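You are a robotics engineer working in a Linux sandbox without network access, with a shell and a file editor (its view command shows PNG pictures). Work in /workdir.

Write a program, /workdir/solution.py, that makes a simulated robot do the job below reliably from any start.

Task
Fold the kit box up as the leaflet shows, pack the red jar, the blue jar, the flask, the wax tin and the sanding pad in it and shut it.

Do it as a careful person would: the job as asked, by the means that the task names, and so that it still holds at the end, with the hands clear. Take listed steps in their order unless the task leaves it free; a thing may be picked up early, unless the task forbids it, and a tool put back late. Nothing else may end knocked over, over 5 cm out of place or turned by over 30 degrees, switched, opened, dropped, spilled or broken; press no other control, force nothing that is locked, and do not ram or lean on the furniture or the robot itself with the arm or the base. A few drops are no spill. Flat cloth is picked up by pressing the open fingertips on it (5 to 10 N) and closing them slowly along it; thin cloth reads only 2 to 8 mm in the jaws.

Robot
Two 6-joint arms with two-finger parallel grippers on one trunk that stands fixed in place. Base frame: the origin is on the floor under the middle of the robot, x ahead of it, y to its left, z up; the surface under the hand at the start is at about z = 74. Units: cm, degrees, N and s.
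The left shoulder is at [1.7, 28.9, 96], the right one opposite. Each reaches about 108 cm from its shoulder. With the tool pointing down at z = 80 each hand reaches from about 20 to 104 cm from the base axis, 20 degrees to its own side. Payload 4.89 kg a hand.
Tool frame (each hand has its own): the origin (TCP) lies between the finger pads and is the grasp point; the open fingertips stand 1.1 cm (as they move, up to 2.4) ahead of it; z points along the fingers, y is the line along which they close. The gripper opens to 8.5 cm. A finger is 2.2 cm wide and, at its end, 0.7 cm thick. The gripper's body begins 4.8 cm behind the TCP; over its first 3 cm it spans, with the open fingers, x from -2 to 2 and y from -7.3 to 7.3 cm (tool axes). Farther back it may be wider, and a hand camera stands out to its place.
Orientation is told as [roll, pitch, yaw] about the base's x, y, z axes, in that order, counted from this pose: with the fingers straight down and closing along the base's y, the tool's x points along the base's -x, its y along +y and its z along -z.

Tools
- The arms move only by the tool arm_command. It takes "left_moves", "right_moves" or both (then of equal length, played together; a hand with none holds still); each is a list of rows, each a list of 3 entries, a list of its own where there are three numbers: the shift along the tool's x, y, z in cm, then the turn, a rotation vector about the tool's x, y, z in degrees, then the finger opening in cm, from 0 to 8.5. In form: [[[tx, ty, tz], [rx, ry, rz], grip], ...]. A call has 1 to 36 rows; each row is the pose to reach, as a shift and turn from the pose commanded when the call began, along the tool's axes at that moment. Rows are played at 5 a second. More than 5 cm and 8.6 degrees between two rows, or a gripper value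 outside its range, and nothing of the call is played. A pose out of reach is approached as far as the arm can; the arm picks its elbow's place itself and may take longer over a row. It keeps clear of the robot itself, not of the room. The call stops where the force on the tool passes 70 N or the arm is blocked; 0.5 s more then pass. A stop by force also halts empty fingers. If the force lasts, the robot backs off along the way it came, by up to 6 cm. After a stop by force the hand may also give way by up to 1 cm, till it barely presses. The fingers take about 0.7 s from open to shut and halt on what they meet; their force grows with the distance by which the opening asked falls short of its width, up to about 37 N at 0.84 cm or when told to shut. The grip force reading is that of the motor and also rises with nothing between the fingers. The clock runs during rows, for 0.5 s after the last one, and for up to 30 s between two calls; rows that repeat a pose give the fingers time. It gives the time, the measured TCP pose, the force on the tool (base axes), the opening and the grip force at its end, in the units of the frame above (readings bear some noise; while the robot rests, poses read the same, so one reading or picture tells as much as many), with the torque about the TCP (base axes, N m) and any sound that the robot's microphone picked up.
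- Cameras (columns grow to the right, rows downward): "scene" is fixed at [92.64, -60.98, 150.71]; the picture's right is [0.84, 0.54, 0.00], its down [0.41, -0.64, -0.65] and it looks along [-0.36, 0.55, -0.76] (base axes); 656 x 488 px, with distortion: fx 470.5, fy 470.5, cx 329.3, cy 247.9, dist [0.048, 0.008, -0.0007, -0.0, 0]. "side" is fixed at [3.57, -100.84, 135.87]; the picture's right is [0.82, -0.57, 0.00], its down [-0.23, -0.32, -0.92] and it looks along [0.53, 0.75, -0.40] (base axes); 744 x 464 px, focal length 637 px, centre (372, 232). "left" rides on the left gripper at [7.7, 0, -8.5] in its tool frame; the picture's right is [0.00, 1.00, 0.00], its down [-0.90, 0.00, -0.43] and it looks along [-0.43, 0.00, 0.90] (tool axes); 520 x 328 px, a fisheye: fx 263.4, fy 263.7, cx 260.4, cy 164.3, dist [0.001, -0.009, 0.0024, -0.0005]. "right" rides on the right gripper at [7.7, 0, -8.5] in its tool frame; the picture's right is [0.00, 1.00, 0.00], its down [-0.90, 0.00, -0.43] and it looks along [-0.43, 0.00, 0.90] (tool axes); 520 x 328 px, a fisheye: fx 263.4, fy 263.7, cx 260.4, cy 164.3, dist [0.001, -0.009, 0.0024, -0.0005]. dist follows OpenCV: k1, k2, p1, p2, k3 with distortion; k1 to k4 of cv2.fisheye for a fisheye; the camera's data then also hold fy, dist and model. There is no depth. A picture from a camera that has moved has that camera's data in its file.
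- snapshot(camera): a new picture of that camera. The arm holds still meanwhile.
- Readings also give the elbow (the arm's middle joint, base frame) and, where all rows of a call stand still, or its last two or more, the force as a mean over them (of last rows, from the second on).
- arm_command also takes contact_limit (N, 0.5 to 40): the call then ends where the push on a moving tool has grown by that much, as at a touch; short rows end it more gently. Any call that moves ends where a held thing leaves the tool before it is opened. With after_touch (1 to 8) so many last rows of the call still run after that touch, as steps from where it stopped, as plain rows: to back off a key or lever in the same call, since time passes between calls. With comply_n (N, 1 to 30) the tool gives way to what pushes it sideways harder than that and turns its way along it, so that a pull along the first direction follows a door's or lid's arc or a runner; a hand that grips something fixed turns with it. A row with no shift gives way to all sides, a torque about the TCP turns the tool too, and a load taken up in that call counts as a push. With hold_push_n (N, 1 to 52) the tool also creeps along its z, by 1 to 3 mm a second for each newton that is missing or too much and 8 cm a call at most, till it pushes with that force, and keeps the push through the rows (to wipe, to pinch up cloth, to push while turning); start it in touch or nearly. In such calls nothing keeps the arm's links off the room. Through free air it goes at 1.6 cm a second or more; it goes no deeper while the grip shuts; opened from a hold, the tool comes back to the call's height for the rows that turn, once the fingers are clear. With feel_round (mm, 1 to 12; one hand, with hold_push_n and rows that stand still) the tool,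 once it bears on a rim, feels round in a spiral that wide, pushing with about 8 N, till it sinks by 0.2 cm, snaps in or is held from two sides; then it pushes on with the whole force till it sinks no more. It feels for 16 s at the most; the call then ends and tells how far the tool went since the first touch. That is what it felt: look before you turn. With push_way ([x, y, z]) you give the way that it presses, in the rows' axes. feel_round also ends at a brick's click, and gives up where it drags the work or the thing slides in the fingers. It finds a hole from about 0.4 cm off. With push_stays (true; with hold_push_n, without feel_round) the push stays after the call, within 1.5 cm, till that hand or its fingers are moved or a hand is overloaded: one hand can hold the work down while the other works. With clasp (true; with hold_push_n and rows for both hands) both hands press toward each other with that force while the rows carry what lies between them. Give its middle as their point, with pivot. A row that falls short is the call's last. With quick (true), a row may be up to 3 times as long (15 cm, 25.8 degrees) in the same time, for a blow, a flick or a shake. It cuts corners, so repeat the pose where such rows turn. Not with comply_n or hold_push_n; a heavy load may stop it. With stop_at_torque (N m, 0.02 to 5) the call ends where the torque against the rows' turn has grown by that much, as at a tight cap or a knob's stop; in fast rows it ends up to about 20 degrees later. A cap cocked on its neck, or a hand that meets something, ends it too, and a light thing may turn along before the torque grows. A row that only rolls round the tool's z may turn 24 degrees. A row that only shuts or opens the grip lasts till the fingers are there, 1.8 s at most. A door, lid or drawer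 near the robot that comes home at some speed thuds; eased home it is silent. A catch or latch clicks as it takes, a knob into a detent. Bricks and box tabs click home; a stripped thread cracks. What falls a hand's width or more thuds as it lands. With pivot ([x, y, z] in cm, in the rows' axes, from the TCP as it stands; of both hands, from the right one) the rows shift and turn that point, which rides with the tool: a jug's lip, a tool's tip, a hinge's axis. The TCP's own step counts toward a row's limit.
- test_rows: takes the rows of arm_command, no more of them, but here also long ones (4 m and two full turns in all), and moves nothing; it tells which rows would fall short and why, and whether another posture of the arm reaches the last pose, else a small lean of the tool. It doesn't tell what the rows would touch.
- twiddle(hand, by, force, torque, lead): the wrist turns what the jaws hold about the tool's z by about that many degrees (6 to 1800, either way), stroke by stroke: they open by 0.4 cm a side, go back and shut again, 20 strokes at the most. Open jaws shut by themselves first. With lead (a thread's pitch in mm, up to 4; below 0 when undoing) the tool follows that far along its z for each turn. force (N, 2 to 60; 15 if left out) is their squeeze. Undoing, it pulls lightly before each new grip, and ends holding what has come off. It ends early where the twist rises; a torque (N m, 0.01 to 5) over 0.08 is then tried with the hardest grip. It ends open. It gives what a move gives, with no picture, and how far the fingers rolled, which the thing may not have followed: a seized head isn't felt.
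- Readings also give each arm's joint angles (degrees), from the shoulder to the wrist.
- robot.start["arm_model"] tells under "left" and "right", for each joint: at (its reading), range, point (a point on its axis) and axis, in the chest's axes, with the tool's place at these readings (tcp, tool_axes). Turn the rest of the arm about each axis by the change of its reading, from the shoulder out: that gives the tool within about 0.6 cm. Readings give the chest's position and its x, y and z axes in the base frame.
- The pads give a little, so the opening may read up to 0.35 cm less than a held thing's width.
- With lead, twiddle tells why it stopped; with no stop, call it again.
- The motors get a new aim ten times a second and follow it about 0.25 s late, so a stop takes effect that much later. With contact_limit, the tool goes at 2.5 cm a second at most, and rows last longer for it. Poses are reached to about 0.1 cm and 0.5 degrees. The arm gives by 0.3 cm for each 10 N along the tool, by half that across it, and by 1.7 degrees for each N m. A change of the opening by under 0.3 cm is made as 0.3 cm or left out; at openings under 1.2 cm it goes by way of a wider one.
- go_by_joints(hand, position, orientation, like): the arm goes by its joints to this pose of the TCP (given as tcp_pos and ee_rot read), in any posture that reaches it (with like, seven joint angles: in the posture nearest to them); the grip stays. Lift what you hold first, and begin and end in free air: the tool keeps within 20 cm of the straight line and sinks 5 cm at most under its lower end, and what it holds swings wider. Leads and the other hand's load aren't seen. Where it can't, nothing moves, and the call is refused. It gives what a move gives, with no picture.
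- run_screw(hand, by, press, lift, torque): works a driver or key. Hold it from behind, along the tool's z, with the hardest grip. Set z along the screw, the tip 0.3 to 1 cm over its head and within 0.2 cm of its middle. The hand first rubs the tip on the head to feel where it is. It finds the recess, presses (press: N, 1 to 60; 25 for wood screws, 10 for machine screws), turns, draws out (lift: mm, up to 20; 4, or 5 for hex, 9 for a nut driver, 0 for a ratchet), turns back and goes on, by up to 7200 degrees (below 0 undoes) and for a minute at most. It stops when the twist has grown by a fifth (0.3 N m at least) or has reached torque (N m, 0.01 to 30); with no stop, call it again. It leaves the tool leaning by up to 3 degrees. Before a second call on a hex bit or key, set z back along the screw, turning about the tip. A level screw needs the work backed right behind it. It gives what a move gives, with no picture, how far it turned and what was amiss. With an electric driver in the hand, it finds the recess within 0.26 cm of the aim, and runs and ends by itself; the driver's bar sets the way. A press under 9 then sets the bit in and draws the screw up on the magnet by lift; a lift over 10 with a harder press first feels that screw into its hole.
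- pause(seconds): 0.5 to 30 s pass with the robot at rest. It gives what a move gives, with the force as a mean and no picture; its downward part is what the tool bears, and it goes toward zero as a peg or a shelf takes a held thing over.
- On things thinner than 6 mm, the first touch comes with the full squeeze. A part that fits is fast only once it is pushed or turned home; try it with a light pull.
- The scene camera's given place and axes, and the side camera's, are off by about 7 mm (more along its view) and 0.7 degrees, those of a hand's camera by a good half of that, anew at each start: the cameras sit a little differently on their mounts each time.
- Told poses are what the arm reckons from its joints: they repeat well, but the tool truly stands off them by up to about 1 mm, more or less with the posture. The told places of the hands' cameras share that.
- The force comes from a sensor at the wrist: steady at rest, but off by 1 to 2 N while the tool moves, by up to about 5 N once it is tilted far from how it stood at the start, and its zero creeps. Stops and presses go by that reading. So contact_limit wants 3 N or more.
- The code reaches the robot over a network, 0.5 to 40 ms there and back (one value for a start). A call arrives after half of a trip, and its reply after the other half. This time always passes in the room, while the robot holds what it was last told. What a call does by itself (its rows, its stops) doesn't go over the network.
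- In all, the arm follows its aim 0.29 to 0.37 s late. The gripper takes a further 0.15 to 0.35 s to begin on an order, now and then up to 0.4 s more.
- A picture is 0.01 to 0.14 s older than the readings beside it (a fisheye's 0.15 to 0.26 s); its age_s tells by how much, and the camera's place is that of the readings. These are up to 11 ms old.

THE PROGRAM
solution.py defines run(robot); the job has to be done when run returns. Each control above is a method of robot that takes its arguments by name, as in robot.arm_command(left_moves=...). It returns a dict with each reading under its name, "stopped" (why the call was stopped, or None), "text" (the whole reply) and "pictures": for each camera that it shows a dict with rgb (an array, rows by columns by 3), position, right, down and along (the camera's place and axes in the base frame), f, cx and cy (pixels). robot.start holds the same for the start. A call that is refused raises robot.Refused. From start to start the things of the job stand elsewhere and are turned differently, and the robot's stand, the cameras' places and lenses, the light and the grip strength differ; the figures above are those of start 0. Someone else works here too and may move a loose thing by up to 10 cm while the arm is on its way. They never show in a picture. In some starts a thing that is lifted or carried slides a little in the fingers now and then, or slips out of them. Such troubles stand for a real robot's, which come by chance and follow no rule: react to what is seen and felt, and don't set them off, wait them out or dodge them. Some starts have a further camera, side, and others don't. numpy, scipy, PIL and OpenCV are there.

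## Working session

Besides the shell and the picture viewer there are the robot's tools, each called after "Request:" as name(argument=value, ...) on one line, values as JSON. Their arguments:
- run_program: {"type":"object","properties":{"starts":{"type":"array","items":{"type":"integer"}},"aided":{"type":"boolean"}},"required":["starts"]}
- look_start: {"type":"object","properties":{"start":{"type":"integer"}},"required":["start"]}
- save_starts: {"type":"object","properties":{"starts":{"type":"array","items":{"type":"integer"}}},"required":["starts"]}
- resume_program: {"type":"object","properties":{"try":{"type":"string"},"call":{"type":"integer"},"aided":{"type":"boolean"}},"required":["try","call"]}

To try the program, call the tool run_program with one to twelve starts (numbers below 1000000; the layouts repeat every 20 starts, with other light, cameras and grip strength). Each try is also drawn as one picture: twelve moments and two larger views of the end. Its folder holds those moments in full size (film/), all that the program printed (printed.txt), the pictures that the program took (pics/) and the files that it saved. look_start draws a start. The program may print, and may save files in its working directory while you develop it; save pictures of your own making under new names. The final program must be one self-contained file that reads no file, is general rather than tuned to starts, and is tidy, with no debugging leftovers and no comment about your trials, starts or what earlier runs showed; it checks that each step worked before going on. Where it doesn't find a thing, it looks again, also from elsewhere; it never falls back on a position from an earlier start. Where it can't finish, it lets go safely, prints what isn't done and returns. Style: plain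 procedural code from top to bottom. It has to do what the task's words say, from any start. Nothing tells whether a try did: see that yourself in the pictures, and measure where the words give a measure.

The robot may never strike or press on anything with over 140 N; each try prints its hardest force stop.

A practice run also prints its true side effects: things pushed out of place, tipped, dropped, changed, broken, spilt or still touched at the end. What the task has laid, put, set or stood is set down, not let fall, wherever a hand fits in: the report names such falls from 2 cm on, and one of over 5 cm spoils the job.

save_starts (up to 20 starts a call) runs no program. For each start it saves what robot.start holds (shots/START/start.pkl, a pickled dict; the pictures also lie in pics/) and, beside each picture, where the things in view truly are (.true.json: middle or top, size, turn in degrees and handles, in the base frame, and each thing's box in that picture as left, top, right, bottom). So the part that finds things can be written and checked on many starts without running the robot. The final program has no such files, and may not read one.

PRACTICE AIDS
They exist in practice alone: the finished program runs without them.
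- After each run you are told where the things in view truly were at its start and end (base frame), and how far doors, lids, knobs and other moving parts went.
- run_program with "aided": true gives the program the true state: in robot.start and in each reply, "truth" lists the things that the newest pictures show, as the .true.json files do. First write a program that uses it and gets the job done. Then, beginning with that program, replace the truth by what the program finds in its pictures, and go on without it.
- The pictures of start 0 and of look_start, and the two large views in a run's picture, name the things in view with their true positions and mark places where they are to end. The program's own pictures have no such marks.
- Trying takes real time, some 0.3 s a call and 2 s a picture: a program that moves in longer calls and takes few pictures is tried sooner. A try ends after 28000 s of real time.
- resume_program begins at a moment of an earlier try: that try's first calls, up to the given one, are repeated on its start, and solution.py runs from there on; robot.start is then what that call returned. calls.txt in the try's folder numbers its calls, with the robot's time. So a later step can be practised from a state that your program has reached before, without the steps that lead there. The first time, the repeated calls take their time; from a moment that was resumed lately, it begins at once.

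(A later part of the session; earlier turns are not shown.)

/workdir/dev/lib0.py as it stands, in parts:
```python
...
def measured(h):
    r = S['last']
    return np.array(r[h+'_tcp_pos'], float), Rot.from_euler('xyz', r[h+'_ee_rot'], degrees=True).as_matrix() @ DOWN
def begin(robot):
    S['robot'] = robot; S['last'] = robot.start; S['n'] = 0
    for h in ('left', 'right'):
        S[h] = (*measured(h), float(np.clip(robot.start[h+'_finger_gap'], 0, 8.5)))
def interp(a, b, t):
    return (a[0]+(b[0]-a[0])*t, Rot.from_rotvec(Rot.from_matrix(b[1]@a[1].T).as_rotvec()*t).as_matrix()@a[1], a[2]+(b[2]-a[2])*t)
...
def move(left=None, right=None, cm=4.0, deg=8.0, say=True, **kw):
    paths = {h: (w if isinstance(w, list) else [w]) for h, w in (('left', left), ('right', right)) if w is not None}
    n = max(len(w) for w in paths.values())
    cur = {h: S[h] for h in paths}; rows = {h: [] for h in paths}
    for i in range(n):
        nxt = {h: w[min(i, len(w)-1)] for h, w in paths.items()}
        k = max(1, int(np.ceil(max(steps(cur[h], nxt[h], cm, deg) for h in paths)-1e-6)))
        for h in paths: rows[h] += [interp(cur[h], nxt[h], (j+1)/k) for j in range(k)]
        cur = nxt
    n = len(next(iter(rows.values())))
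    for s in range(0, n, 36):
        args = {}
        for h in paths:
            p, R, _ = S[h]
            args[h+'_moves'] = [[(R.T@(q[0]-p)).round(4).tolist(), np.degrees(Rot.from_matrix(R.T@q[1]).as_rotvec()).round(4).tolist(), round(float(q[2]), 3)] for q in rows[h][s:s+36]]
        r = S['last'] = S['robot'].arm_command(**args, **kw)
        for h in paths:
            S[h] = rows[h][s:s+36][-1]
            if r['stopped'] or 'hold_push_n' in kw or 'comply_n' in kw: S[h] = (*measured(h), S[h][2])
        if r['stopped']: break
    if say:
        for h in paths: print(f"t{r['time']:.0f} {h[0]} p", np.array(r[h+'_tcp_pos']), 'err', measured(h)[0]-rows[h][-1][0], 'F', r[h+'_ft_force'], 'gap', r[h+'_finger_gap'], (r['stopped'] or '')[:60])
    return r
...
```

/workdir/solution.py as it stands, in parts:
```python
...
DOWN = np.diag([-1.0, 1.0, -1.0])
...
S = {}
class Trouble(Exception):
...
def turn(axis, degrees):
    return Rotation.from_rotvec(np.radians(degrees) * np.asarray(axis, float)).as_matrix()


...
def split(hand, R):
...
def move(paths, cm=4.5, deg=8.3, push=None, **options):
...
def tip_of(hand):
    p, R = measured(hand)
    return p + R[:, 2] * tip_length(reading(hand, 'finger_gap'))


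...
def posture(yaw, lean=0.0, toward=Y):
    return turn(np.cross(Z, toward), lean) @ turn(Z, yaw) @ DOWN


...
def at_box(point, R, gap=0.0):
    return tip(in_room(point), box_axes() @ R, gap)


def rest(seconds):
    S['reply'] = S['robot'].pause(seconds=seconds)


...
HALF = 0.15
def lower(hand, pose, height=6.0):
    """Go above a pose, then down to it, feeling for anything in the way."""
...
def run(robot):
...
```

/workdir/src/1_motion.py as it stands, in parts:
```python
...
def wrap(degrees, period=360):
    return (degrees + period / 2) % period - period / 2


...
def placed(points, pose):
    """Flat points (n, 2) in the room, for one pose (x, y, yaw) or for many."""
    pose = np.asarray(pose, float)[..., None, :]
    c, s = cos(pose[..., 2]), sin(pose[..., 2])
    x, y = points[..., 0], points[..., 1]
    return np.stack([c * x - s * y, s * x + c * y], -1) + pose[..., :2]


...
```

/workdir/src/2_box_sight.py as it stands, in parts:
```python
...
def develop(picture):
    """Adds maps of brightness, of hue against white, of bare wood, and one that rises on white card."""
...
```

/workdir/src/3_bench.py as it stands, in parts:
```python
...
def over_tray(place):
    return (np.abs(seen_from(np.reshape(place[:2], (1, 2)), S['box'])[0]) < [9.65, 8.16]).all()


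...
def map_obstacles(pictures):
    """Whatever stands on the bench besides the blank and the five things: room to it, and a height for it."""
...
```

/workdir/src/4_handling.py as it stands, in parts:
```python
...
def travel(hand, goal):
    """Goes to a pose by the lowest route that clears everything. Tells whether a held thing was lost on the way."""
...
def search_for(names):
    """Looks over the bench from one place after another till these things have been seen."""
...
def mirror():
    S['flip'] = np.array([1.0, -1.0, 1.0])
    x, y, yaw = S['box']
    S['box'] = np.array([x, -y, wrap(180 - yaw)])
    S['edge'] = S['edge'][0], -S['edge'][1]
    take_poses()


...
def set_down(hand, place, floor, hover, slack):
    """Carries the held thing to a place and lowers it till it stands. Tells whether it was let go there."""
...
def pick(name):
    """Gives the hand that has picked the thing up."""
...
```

```bash
cd /workdir; cat t/common.py; cat t/t4.py; for r in 033 034; do d=$(ls -d runs/${r}_*); echo "#### $d"; cat $d/printed.txt | cut -c1-260 | tail -30; done
```

```text
import pickle, glob, sys, time, numpy as np, cv2
np.set_printoptions(precision=2, suppress=True, linewidth=200)
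for f in sorted(glob.glob('/workdir/src/*.py')): exec(compile(open(f).read(), f, 'exec'))
def fresh():
    S.clear(); S.update(flip=np.ones(3), mount={h: np.zeros(6) for h in HANDS}, wood={}, white={}, fold=dict.fromkeys(HINGES, 0.0), held={}, clicks=0, items={}, packed=set())
def load36(s):
    out = {}
    for n in ('survey1_left', 'survey1_right', 'survey2_left', 'survey2_right', 'item_red_jar', 'item_blue_jar', 'item_flask', 'item_wax_tin', 'item_sanding_pad'):
        p, t = pickle.load(open(f'/workdir/runs/036_start{s}/{n}.pkl', 'rb'))
        out[n] = develop(dict(p, camera='right' if any(k in n for k in ('right', 'jar', 'flask')) else 'left'))
    truth = {x['name']: x for x in pickle.load(open(f'/workdir/runs/036_start{s}/survey2_scene.pkl', 'rb'))[1]}
    return out, truth
exec(open('/workdir/t/common.py').read())
ims=[]
for s in (0,5,7,9,11,13,17,19):
    fresh(); S['things']={}; P,T=load36(s); sv=list(P.values())[:4]
    ok=find_blank(sv,True)
    take_poses=lambda:None
    if abs(wrap(S['box'][2]))>90: mirror()
    miss=[n for n in THINGS if not spot(n,sv)]
    map_obstacles(sv); t=time.time()
    goal,hin=plan_work_place(); t=time.time()-t
    im=np.zeros(MAP.shape[:2]+(3,),np.uint8); im[inboard(MAP)>0]=(60,90,120); im[S['heights']>0]=(0,140,0); im[S['heights']>20]=(0,0,200); im[beyond_blank(seen_from(MAP,S['box']))<0]=150
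    im[beyond_work(seen_from(MAP,goal))<0]=255
    for n,p in S['things'].items(): im[beyond_thing(n,p,MAP)<0]=(0,0,255) if n in hin else (0,255,255)
    print(s,ok,miss,S['box'],goal,hin,round(t,1))
    for h in HANDS: S[h]=at([50,0,100],posture(0))
    print('    grips',[(n[:4],)+best_grip(n,'left' if S['things'][n][1]>0 else 'right')[1:] for n in S['things']].__repr__().replace('np.float64','').replace('np.int64','')[:400])
    for n in hin:
        h='left' if S['things'][n][1]>0 else 'right'; S['held'][h]={'place':S['things'][n]}
        S['things'][n]=parking_place(n,h,goal); im[beyond_thing(n,S['things'][n],MAP)<0]=(255,0,255)
    ims.append(cv2.resize(im[::-1,::-1],None,fx=1.5,fy=1.5,interpolation=0))
cv2.imwrite('/tmp/o.png',np.vstack([np.hstack(ims[:4]),np.hstack(ims[4:])]))
#### runs/033_start15
t378 start ([57.3, 5.7, 74.1], 6.0, 0) Lfe=90 Lw=93 Rw=93 back=37 flap=56 front=90 inner=85 top=94
[-5.2 -4.  17.6] [-2.96 -7.96  5.58] 3.2
t384 front held ([57.3, 5.7, 74.1], 6.0, 0) Lfe=90 Lside=90 Lw=93 Rw=93 flap=56 front=90 inner=85 top=94
t390 close [ 2.5  2.3 -0.1] ([57.3, 5.7, 74.2], 6.0, 0) Lfe=90 Lside=90 Lw=93 Rw=93 flap=56 front=90 inner=85 lid=39 top=94
t392 cup 42 [ 1.8  2.2 -0.5] [-3.  -4.7 17.3] ([57.3, 5.7, 74.2], 6.0, 0) Lfe=90 Lside=90 Lw=93 Rw=93 flap=56 front=90 inner=85 lid=41 top=94
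t394 cup 44 [1.6 1.5 0.8] [-2.7 -4.7 17.4] ([57.3, 5.7, 74.2], 6.0, 0) Lfe=90 Lside=90 Lw=93 Rw=93 flap=56 front=90 inner=85 lid=42 top=94
t395 cup 46 [1.2 1.2 0.9] [-2.5 -5.3 17.2] ([57.3, 5.7, 74.2], 6.0, 1) Lfe=90 Lside=90 Lw=93 Rw=93 flap=56 front=90 inner=85 lid=45 top=94
t396 cup 48 [0.8 0.3 1.3] [-3.  -4.4 17.6] ([57.4, 5.7, 74.2], 6.0, 0) Lfe=90 Lside=90 Lw=93 Rw=93 flap=56 front=90 inner=85 lid=46 top=94
t398 cup 50 [0.9 0.8 1.2] [-1.4 -2.8 17.3] ([57.4, 5.7, 74.2], 6.0, 0) Lfe=90 Lside=90 Lw=93 Rw=93 flap=59 front=90 inner=85 lid=48 top=94
t400 cup 52 [ 1.2 -0.8  4.6] [-1.3 -2.5 17.6] ([57.4, 5.7, 74.1], 6.0, 0) Lfe=90 Lside=90 Lw=93 Rw=93 flap=67 front=90 inner=85 lid=51 top=94
t401 cup 55 [-2.  -0.8 10.3] [-1.2 -2.2 16.8] ([57.4, 5.7, 74.1], 6.0, 0) Lfe=90 Lside=90 Rside=90 Rw=93 flap=73 front=90 inner=85 lid=57 top=94
t402 cup 62 [-1.  -6.6 21.2] [-0.4 -2.2 16.5] ([57.4, 5.7, 74.1], 6.0, 0) Lfe=90 Lside=90 Rside=90 Rw=92 flap=74 front=90 inner=85 lid=62 top=94
t403 cup 68 [ 0.6 -9.1 23. ] [-1.1 -2.1 18.9] ([57.4, 5.7, 74.1], 6.0, 0) Lfe=90 Lside=90 Rside=90 Rw=92 flap=73 front=90 inner=85 lid=65 top=94
t404 cup 72 [  2.2 -12.4  24. ] [-1.1 -2.1 18.9] ([57.4, 5.7, 74.1], 6.0, 0) Lfe=90 Lside=90 Rside=90 Rw=91 flap=71 front=90 inner=85 lid=67 top=94
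t405 cup 76 [  1.  -17.5  25.4] [-1.  -0.6 18.7] ([57.4, 5.7, 74.1], 6.0, 0) Lfe=90 Lside=90 Rside=90 Rw=91 flap=66 front=90 inner=85 lid=70 top=94
t412 released ([57.5, 5.5, 75.6], 6.0, 10) Lfe=91 Lside=90 Lw=91 Rw=90 flap=93 front=91 inner=85 lid=35 top=94
   t414 r tip [ -3.5  -13.04   8.03] err [-0.23  3.53 -3.68] F [-1.6 -3.5  1. ] g 3.04 stopped in row 7 (left hand): the held thing left the tool; the comman
t434 rested ([57.9, 1.2, 74.2], 5.0, 0) Lfe=90 Lside=90 Lw=91 Rw=90 flap=57 front=90 inner=85 lid=45 top=94
{'flap': 57.1, 'lid': 45.4, 'top': 94.0, 'Lw': 90.8, 'Rw': 90.5, 'front': 89.5, 'inner': 85.3, 'Lfe': 89.6, 'back': 36.9, 'Lside': 89.9, 'Rside': 89.7}
#### runs/034_start15
t384 front held ([57.3, 5.7, 74.1], 6.0, 0) Lfe=90 Lside=90 Lw=93 Rw=93 flap=56 front=90 inner=85 top=94
t389 up [ 1.6  2.  -0.1] ([57.3, 5.7, 74.2], 6.0, 0) Lfe=90 Lw=93 Rbe=89 Rw=93 back=86 front=90 inner=85 lid=5 top=94
t391 close [2.1 3.6 0. ] ([57.3, 5.7, 74.2], 6.0, 0) Lbe=90 Lfe=90 Lw=93 Rbe=90 back=90 front=90 inner=85 lid=38 top=94
t393 cup 50 [2.3 3.3 0.7] ([57.3, 5.7, 74.2], 6.0, 0) Lbe=90 Lfe=90 Rbe=90 Rw=93 back=90 front=90 inner=85 lid=47 top=94
t394 cup 57 [1.2 3.1 0.3] ([57.3, 5.7, 74.2], 6.0, 0) Lbe=90 Lfe=90 Rbe=90 back=90 flap=56 front=90 inner=85 lid=54 top=94
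t396 cup 62 [0.6 2.1 1.3] ([57.3, 5.7, 74.1], 6.0, 0) Lbe=90 Lfe=90 Rbe=90 back=90 flap=56 front=90 inner=85 lid=60 top=94
   t402 r tip [ -0.   -11.65   8.92] err [-0.01  0.09 -0.57] F [ 0.8 -0.6  1.4] g 0.0 
t402 near [ 0.8 -0.6  1.4] ([57.4, 4.8, 74.1], 6.0, 0) Lbe=90 Lfe=90 Rbe=90 back=90 flap=56 front=90 inner=85 lid=56 top=94
t403 horn -9.6 [ 0.2 -0.6  0.2] [1.6 1.2 1.5] ([57.4, 4.8, 74.1], 6.0, 0) Lbe=90 Lfe=90 Rbe=90 back=90 flap=56 front=90 inner=85 lid=56 top=94
t404 horn -8.6 [-0.4 -2.4  1.1] [1.1 3.2 3.1] ([57.4, 4.8, 74.1], 6.0, 0) Lbe=90 Lfe=90 Rbe=90 back=90 flap=68 front=90 inner=85 lid=54 top=94
t405 horn -7.8 [ 0.4 -2.8  1.3] [1.3 3.  3.3] ([57.4, 4.8, 74.1], 6.0, 0) Lbe=90 Lfe=90 Rbe=90 back=90 flap=83 front=90 inner=85 lid=54 top=94
t406 horn -7.15 [-0.4 -2.3  2.7] [2.2 2.2 1.6] ([57.4, 4.8, 74.1], 6.0, 0) Lbe=90 Lfe=90 Rbe=90 back=90 flap=94 front=90 inner=85 lid=56 top=94
t410 cup 68 [-0.5  4.4  8. ] [-1.7 -2.4 10.5] ([57.4, 4.9, 74.1], 6.0, 0) Lbe=90 Lfe=90 Rbe=90 back=90 flap=95 front=90 inner=85 lid=57 top=94
t411 cup 73 [ 0.5  4.1 10. ] [-1.2 -2.1 10.4] ([57.4, 4.9, 74.1], 6.0, 0) Lbe=90 Lfe=90 Rbe=90 back=90 flap=103 front=90 inner=85 lid=62 top=94
t413 cup 78 [1.3 3.1 7.6] [-1.4 -2.3 10.3] ([57.4, 4.9, 74.1], 6.0, 0) Lbe=90 Lfe=90 Rbe=90 back=90 flap=110 front=90 inner=85 lid=70 top=94
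t414 cup 83 [-1.5  2.4  8. ] [-1.4 -2.2 10.4] ([57.4, 4.9, 74.1], 6.0, 0) Lbe=90 Lfe=90 Rbe=90 back=90 flap=111 front=90 inner=85 lid=76 top=94
t417 cup 88 [0.  1.6 2.8] ([57.5, 4.3, 74.1], 6.0, 0) Lbe=90 Rbe=90 Rw=93 back=90 flap=94 front=90 inner=85 lid=86 top=94
t418 cup 93 [0.5 1.6 2.7] ([57.5, 4.3, 74.1], 6.0, 0) Lbe=90 Rbe=90 Rw=93 back=90 flap=90 front=90 inner=85 lid=90 top=94
t424 released ([57.5, 4.3, 74.2], 6.0, 0) Lbe=90 Lfe=90 Rbe=90 back=88 flap=87 front=90 inner=85 lid=93 top=94
t449 rested ([57.5, 4.3, 74.2], 6.0, 0) Lbe=90 Lfe=90 Rbe=90 back=88 flap=87 front=90 inner=85 lid=93 top=94
{'top': 94.1, 'front': 89.5, 'inner': 85.2, 'flap': 86.6, 'Lfe': 89.6, 'lid': 93.2, 'Lw': 93.0, 'Lside': 89.9, 'Rw': 92.8, 'back': 87.8, 'Rbe': 89.5, 'Lbe': 89.5}
```

```bash
cd /workdir; sed -n '/^def run/,$p' runs/024_start15/solution.py; sed -n '/^def run/,$p' runs/022_start15/solution.py; sed -n '/^def run/,$p' runs/033_start15/solution.py | head -12; cat runs/032_start15/printed.txt | cut -c1-220 | tail -22; ls runs/036_start0; ls shots | head -30; python3 - <<'E'
import pickle
p,t=pickle.load(open('/workdir/runs/036_start0/survey2_scene.pkl','rb'))
for x in t: print({k:v for k,v in x.items() if k not in ('box',)})
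print({k:(v if k!='rgb' else v.shape) for k,v in pickle.load(open('/workdir/runs/036_start0/survey2_left.pkl','rb'))[0].items()})
E
```

```text
def run(robot):
    begin(robot)
    S['box'] = true_box()
    state('start')
    h = 'right'
    T = things()
    for n in ('front', 'top', 'inner'): print(T[n])
    R = posture(0)
    def pinch(gap, z, yo=-8.31): return at_box([0, yo + gap / 2, z], R, gap)
    move({h: pinch(4.5, 3.2, -8.6)})
    move({h: pinch(4.5, 1.6, -8.6)}, cm=0.5)
    state(f'down F {force(h)}')
    for gap, z in ((3.8, 1.4), (3.2, 1.2), (2.8, 1.1), (2.4, 1.1), (2.0, 1.1), (1.6, 1.1), (1.0, 1.1), (0, 1.1)):
        move({h: [pinch(gap, z) if gap > 0.9 else (*S[h][:2], 0)] * 3})
        state(f'pinch {gap} F {force(h)} gap {reading(h, "finger_gap")} {reading(h, "finger_force")}')
    move({h: (*S[h][:2], 5)})
    state('open')
def run(robot):
    begin(robot)
    S['box'] = true_box()
    tap_side('right', -1, posture(0))
    move({'right': at_box([0, -12, 10], posture(0))})
    tap_side('right', 1, posture(0))
    front_up('right')
    expect('front', 15)
    S['box'] = true_box()
    move({'right': shifted(S['right'], box_axes() @ [0, -6, 0])})
    roll_front('right')
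def run(robot):
    begin(robot)
    S['box'] = true_box()
    state('start')
    R = posture(0, 60, -Y)
    lower('right', at_box(np.array([-3, -7.95, 6.4]) - R[:, 1] * 1.5, R, 3.0), 4)
    move({'right': [S['right']] * 7}, hold_push_n=18, push=-Z, push_stays=True)
    print(force('right'), in_box(tip_of('right')) + R[:, 1] * 1.5, reading('right', 'finger_gap'))
    S['box'] = true_box()
    state('front held')
    off = box_axes() @ X * 3.0
    move({'left': [shifted(lid_pose(a, 0, 12, 50), off) for a in (30, 40, 50, 60, 70, 80, 90)]}, cm=2)
t378 start ([57.3, 5.7, 74.1], 6.0, 0) Lside=90 Lw=93 Rw=93 back=37 flap=56 front=90 inner=85 top=94
   t385 r tip [-4.45 -8.33  4.4 ] err [ 0.06 -0.02 -2.5 ] F [-0.8 -1.4  1.7] g 0.0 
Traceback (most recent call last):
  File "solution.py", line 400, in run
    hold('right', [-4.5, -8.3, 5.6], posture(0, 35, -Y), 25)
    ~~~~^^^^^^^^^^^^^^^^^^^^^^^^^^^^^^^^^^^^^^^^^^^^^^^^^^^^
  File "solution.py", line 226, in hold
    raise Trouble('the box could not be held down')
<run_path>.Trouble: the box could not be held down
calls.txt
film
film.png
item_blue_jar.pkl
item_flask.pkl
item_red_jar.pkl
item_sanding_pad.pkl
item_wax_tin.pkl
pics
printed.txt
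solution.py
survey1_left.pkl
survey1_right.pkl
survey2_left.pkl
survey2_right.pkl
survey2_scene.pkl
0
1
10
11
12
13
14
15
16
17
18
19
2
3
4
5
6
7
8
9
{'name': 'kit box', 'centre': [74.8, -7.3, 74.1], 'size': [19.3, 16.3, 0.3], 'yaw': 0.0, 'tilt': 0, 'foot_top_z': [74.0, 74.3]}
{'name': 'red jar', 'centre': [58.6, -27.5, 75.5], 'size': [4.4, 4.4, 3.0], 'yaw': 41.0, 'tilt': 0, 'foot_top_z': [74.0, 77.0]}
{'name': 'kit box inside', 'top': [74.8, -7.2, 74.3], 'size': [16.6, 12.6], 'yaw': 0.0}
{'name': 'blue jar', 'centre': [61.5, -35.6, 75.5], 'size': [4.4, 4.4, 3.0], 'yaw': -115.0, 'tilt': 0, 'foot_top_z': [74.0, 77.0]}
{'name': 'flask', 'centre': [74.2, -38.3, 75.1], 'size': [7.3, 3.6, 2.2], 'yaw': 174.0, 'tilt': 0, 'foot_top_z': [74.0, 76.2]}
{'name': 'wax tin', 'centre': [57.0, 29.4, 75.0], 'size': [5.4, 5.4, 2.0], 'yaw': -39.0, 'tilt': 0, 'foot_top_z': [74.0, 76.0]}
{'name': 'sanding pad', 'centre': [81.4, 30.4, 75.1], 'size': [6.6, 4.2, 2.2], 'yaw': 173.0, 'tilt': 0, 'foot_top_z': [74.0, 76.2]}
{'name': 'kit box left front ear', 'centre': [62.3, -18.1, 74.1], 'handles': [[63.4, -20.3, 74.1]], 'moves': 'turns', 'axis': [-1.0, 0.0, 0.0], 'pivot': [62.3, -15.1, 74.1], 'now': -0.0, 'shut_open': [90.0, 0.0]}
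{'name': 'kit box lid flap', 'centre': [74.9, 23.9, 74.1], 'handles': [[74.9, 25.5, 74.1]], 'moves': 'turns', 'axis': [1.0, 0.0, 0.0], 'pivot': [74.8, 21.6, 74.1], 'now': 0.0, 'shut_open': [90.0, 0.0]}
{'name': 'kit box inner wall', 'centre': [74.7, -24.4, 74.1], 'handles': [[74.7, -26.3, 74.1]], 'moves': 'turns', 'axis': [-1.0, 0.0, 0.0], 'pivot': [74.7, -21.7, 74.1], 'now': -0.0, 'shut_open': [90.0, 0.0]}
{'name': 'kit box wall top', 'centre': [74.7, -21.4, 74.1], 'moves': 'turns', 'axis': [-1.0, 0.0, 0.0], 'pivot': [74.7, -21.0, 74.1], 'now': -0.0, 'shut_open': [90.0, 0.0]}
{'name': 'kit box left lid wing', 'centre': [63.5, 14.4, 74.1], 'handles': [[61.7, 15.7, 74.1]], 'moves': 'turns', 'axis': [0.0, 1.0, 0.0], 'pivot': [65.6, 14.0, 74.1], 'now': 0.0, 'shut_open': [90.0, 0.0]}
{'name': 'kit box front wall', 'centre': [74.7, -18.3, 74.1], 'moves': 'turns', 'axis': [-1.0, 0.0, 0.0], 'pivot': [74.7, -15.5, 74.1], 'now': -0.0, 'shut_open': [90.0, 0.0]}
{'name': 'kit box lid', 'centre': [74.8, 14.0, 74.1], 'moves': 'turns', 'axis': [1.0, 0.0, 0.0], 'pivot': [74.8, 6.3, 74.1], 'now': 0.0, 'shut_open': [90.0, 0.0]}
{'name': 'kit box left side', 'centre': [62.3, -7.3, 74.1], 'moves': 'turns', 'axis': [0.0, 1.0, 0.0], 'pivot': [65.1, -7.3, 74.1], 'now': 0.0, 'shut_open': [90.0, 0.0]}
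{'position': array([ 66.13,  31.31, 124.22]), 'right': array([ 1.    , -0.0013, -0.0012]), 'down': array([-0.001 , -0.9717,  0.2365]), 'along': array([-0.0014, -0.2365, -0.9717]), 'f': 263.4, 'cx': 260.4, 'cy': 164.3, 'fy': 263.7, 'dist': array([ 0.001 , -0.009 ,  0.0024, -0.0005]), 'model': 'fisheye', 'age_s': 0.176, 'rgb': (328, 520, 3)}
```

```bash
cd /workdir; python3 - <<'E'
p='/workdir/src/5_fold.py'; s=open(p).read()
s=s.replace("TABLE + 16 - tip_of(hand)[2]","TABLE + 20 - tip_of(hand)[2]").replace("at_box([x, -7.7, 9], posture(0))","at_box([x, -7.6, 9], posture(0))")
open(p,'w').write(s)
p='/workdir/src/6_main.py'; s=open(p).read()
a=s.index('def look_into_box'); b=s.index('# ---------------------------------------------------------------- shutting')
s=s[:a]+'''def look_into_box(hand):
    """Measures the box and the things in it."""
    inside = {name: in_tray(name) for name in THINGS if over_tray(S['things'][name])}
    travel(hand, at_box([0.5, 0, 18], posture(0), OPEN))
    pictures = photograph(hand)
    measure(pictures, ())
    for name, pose in inside.items():
        S['things'][name] = np.r_[placed(pose[None, :2], S['box'])[0], pose[2] + S['box'][2]]
    unseen = [name for name in inside if not spot(name, pictures)]
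    if unseen:
        search_for(unseen)


def pack(name):
    """A thing that had to be taken with a leaning hand is first put down in the open."""
    for _ in range(5):
        hand = pick(name)
        done = not S['held'][hand]['lean'] and set_down(hand, packing_place(name), 2 * HALF, 7.5, 1.3)
        if hand in S['held']:
            put_aside(hand, S['box'])
        look_into_box(hand)
        if done and is_packed(name):
            return
    raise Trouble(f'the {name} does not go into the box')


def pack_all():
    for name in [*THINGS, *THINGS]:
        if not is_packed(name):
            pack(name)
    if not all(is_packed(name) for name in THINGS):
        raise Trouble('the things do not all lie in the box')


'''+s[b:]
open(p,'w').write(s)
E
cat > t/mock.py <<'E'
import sys
src=open('/workdir/solution.py').read(); exec(compile(src,'solution.py','exec'))
import os; os.chdir('/tmp')
class Mock:
    class Refused(Exception): pass
    def __init__(s):
        s.p={'left':np.array([54.8,11.8,98.7]),'right':np.array([64.6,-37.7,101.8])}; s.R={h:DOWN.copy() for h in s.p}; s.g={h:8.5 for h in s.p}; s.F={h:np.zeros(3) for h in s.p}; s.t=0; s.n=0; s.start=s.rep()
    def rep(s,text=''):
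        r=dict(stopped=None,text=text,time=s.t)
        for h in s.p:
            r.update({h+'_tcp_pos':s.p[h],h+'_ee_rot':Rotation.from_matrix(s.R[h]@DOWN).as_euler('xyz',degrees=True),h+'_ft_force':s.F[h],h+'_finger_gap':s.g[h],h+'_finger_force':20})
        return r
    def pause(s,seconds): s.t+=seconds; return s.rep()
    def arm_command(s,**k):
        s.n+=1
        for h in s.p:
            rows=k.get(h+'_moves')
            if not rows: continue
            assert len(rows)<=36
            a=np.zeros(3); A=np.eye(3)
            for t,r,g in rows:
                B=turn(r,1)
                assert np.linalg.norm(np.array(t)-a)<=5 and np.degrees(Rotation.from_matrix(A.T@B).magnitude())<=8.6,(t,r)
                a,A=np.array(t),B
            s.p[h]=s.p[h]+s.R[h]@a; s.R[h]=s.R[h]@A; s.g[h]=g; s.F[h]=Z*k.get('hold_push_n',0); n=len(rows)
        s.t+=0.5+0.2*n
        return s.rep('heard: click' if k.get('hold_push_n') in (8,28) else '')
import pickle
def survey():
    P=[develop(dict(pickle.load(open(f'/workdir/runs/036_start{sys.argv[1]}/{n}.pkl','rb'))[0],camera=n.split('_')[1])) for n in ('survey1_left','survey1_right','survey2_left','survey2_right')]
    find_blank(P,True)
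    if abs(wrap(S['box'][2]))>90: mirror()
    [spot(n,P) for n in THINGS]; map_obstacles(P)
photograph=lambda *h: rest(0.6) or []
measure=lambda *a: None
spot0=spot
def spot(n,p): return spot0(n,p) if p else True
fb=find_blank
def find_blank(p,c=False): return fb(p,c) if p else True
def catch_edge(hand,pose,out,length,n):
    move({hand: pose(length + 0.9, 9)}); lower(hand, pose(length + 0.9, 0.6), 2.5); move({hand: pose(length-0.6,-0.1)}); return length,0.6
m=Mock(); run(m); print(m.t,m.n)
E
./build.sh 'OVERRIDE=1'; time python3 t/mock.py 0; python3 t/mock.py 7 | cut -c1-150
```

```text
t11 take_hold sanding pad left True lean 0 gap 3.6
t19 set_down left True [86. 37.  0.]
t38 drag_blank goal [67.5 -3.  -3. ] got [67.5 -3.  -3. ] 
   !! hands 0.3 apart at t53 row 29/30
   !! hands 0.3 apart at t76 row 29/30
t131 carry_out raise the sides 
   t134 right short [0.  0.  1.5]
   t246 heard: click
   t248 heard: click
t251 carry_out build the front wall 
   t254 left short [0.   0.   1.35]
t320 carry_out fold the edges of the lid 
   t325 right short [0.   0.   1.35]
t367 carry_out raise the back wall 
   t370 right short [0.  0.  0.9]
t380 take_hold red jar right True lean 0 gap 3.8000000000000003
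t392 set_down right True [65.69 -6.91 77.  ]
t397 pack red jar [-1.6 -4.  80. ] 
t405 take_hold blue jar right True lean 0 gap 3.8000000000000003
t416 set_down right True [73.79 -1.53 -3.  ]
t419 pack blue jar [6.2 1.8 0. ] 
t427 take_hold flask right True lean 0 gap 3.0
t440 set_down right True [ 67.88   0.38 -93.  ]
t445 pack flask [  0.2   3.4 -90. ] 
t456 take_hold wax tin left True lean 0 gap 4.800000000000001
t468 set_down left True [ 61.79  -3.   -14.  ]
t471 pack wax tin [ -5.7  -0.3 -11. ] 
t480 take_hold sanding pad left True lean 0 gap 3.6
t497 set_down left True [72.99 -1.49 -3.  ]
t501 pack sanding pad [5.4 1.8 0. ] 
t501 carry_out pack the box 
t547 carry_out shut the box 
The box is folded, packed and shut.
552.7000000000002 247
t10 take_hold red jar left True lean 0 gap 3.8000000000000003
t19 set_down left True [56. 38.  0.]
t29 take_hold blue jar left True lean 0 gap 3.8000000000000003
t38 set_down left True [60. 47.  0.]
t55 drag_blank goal [69.5 -5.   9. ] got [69.5 -5.   9. ] 
   !! hands 0.3 apart at t70 row 29/30
   !! hands 0.3 apart at t93 row 29/30
t148 carry_out raise the sides 
   t151 right short [ 0.  -0.   1.5]
   t263 heard: click
   t265 heard: click
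t268 carry_out build the front wall 
   t271 left short [0.   0.   1.35]
t337 carry_out fold the edges of the lid 
   t342 right short [0.   0.   1.35]
t384 carry_out raise the back wall 
t397 take_hold red jar left True lean 0 gap 3.8000000000000003
t415 set_down left True [68.55 -9.2  89.  ]
t419 pack red jar [-1.6 -4.  80. ] 
t429 take_hold blue jar left True lean 0 gap 3.8000000000000003
t443 set_down left True [75.34 -2.25  9.  ]
t446 pack blue jar [6.2 1.8 0. ] 
t454 take_hold flask left True lean 0 gap 3.0
t466 set_down left True [ 69.17  -1.61 -81.  ]
t471 pack flask [  0.2   3.4 -90. ] 
t482 take_hold wax tin right True lean 0 gap 4.800000000000001
t492 set_down right True [63.92 -6.19 -2.  ]
t496 pack wax tin [ -5.7  -0.3 -11. ] 
t504 take_hold sanding pad right True lean 0 gap 3.6
t515 set_down right True [74.55 -2.38  9.  ]
t518 pack sanding pad [5.4 1.8 0. ] 
t518 carry_out pack the box 
t565 carry_out shut the box 
The box is folded, packed and shut.
570.6000000000003 260
real	0m12.772s
user	0m10.339s
sys	0m0.882s
```

```bash
cd /workdir; cat t/layout.py
```

```text
import numpy as np, itertools, sys, time
from scipy.optimize import minimize
ALL=np.array([(4.4,4.4,2.2,2.5),(4.4,4.4,2.2,2.5),(7.3,3.6,0.7,2.9),(5.4,5.4,2.7,3.0),(6.6,4.2,0.1,2.9)])
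t=np.radians(np.arange(0,360,22.5)+.01)
def shape(l,w,r,e):
    p=np.c_[np.sign(np.cos(t))*(l/2-r)+r*np.cos(t),np.sign(np.sin(t))*(w/2-r)+r*np.sin(t)]
    p=np.r_[p,[[x,s*w/2] for s in(-1,1) for x in np.linspace(-(l/2-r),l/2-r,5)],[[s*l/2,y] for s in(-1,1) for y in np.linspace(-(w/2-r),w/2-r,3)]]
    K=[[x,s*(w/2+.3+e)] for x in(-1.4,1.4) for s in(-1,1)]
    F=[[x,s*(w/2+.3+u)] for x in(-1.1,0,1.1) for s in(-1,1) for u in(0,1.2)]
    return np.r_[p,K,F]
def margins(z,IT,SH):
    v=z[:-1].reshape(5,3); g=z[-1]; c,s=np.cos(v[:,2]),np.sin(v[:,2])
    A=np.stack([np.c_[c,s],np.c_[-s,c]],1); W=SH@A+v[:,None,:2]; O,K,F=W[:,:32],W[:,32:36],W[:,36:]
    L=np.einsum('ijpk,jlk->ijpl',W[:,None]-v[None,:,None,:2],A)
    u=np.abs(L)-(IT[:,:2]/2-IT[:,2:3])[None,:,None]
    d=np.linalg.norm(np.maximum(u,0),axis=-1)+np.minimum(u.max(-1),0)-IT[None,:,None,2]
    i,j=np.tril_indices(5,-1)
    return np.r_[8.45-np.abs(O[...,0]).max(1),O[...,1].min(1)+6.3,7.1-O[...,1].max(1),9.2-np.abs(K[...,0]).max(1),K[...,1].min(1)+7.0,
       np.maximum(7.35-K[...,1],np.minimum(3.3-np.abs(K[...,0]),11.0-K[...,1])).min(1),np.maximum(7.2-F[...,1],np.minimum(3.2-np.abs(F[...,0]),8.5-F[...,1])).min(1),
       np.minimum(d[i,j,:32].min(1),d[j,i,:32].min(1))-g,d[i,j,36:].min(1)-g]
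rng=np.random.default_rng(int(sys.argv[1])); res=[]; t0=time.time()
while time.time()-t0<240:
    order=np.arange(5) if sys.argv[1]=='1' else rng.permutation(5)
    IT=ALL[order]; SH=np.array([shape(*i) for i in IT])
    v=np.c_[rng.uniform(-6,6,5),rng.uniform(-4,4,5),rng.choice([0,np.pi/2],5)].ravel()
    o=minimize(lambda z:-z[-1],np.r_[v,-3],jac=lambda z:-np.eye(16)[-1],constraints={'type':'ineq','fun':margins,'args':(IT,SH)},method='SLSQP',options={'maxiter':50})
    if margins(o.x,IT,SH).min()>-.03: res.append((o.x[-1],o.x[:-1].reshape(5,3),order))
res.sort(key=lambda r:-r[0]); print(len(res))
for m,v,o in res[:7]:
    v=v.copy(); v[:,2]=(np.degrees(v[:,2])+90)%180-90; print(round(m,2),o,np.round(v,1).tolist())
```

```bash
cd /workdir; python3 - <<'E'
p='/workdir/src/6_main.py'; s=open(p).read()
s=s.replace('''    knuckles = placed(np.array([(x, side * (half + 3.3)) for x in (-1.4, 1.4) for side in (-1, 1)]), places)
    room = np.minimum(room_in_tray(rim, [-8.75, -6.6], [8.75, 7.4]).min(1), room_in_tray(knuckles, [-9.5, -7.3], [9.5, 7.7]).min(1))
''','''    knuckle = half + np.interp(THINGS[name][4], [0.6, 1.1], [3.2, 2.8])
    knuckles = placed(np.array([(x, side * knuckle) for x in (-1.4, 1.4) for side in (-1, 1)]), places)
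    past_walls = np.maximum(room_in_tray(knuckles, [-9.5, -7.3], [9.5, 7.65]), room_in_tray(knuckles, [-3.65, 0], [3.65, 11.3]))
    room = np.minimum(room_in_tray(rim, [-8.75, -6.6], [8.75, 7.4]).min(1), past_walls.min(1))
''')
open(p,'w').write(s)
E
./build.sh 'OVERRIDE=1'; python3 t/mock.py 0 | grep " pack "
```

```text
t397 pack red jar [-1.6 -4.  80. ] 
t419 pack blue jar [ 4.97  3.6  36.  ] 
t441 pack flask [  4.5   -2.27 -44.  ] 
t468 pack wax tin [ -5.7  -0.3 -11. ] 
t493 pack sanding pad [-1.1   4.78 -3.  ] 
t493 carry_out pack the box 
```

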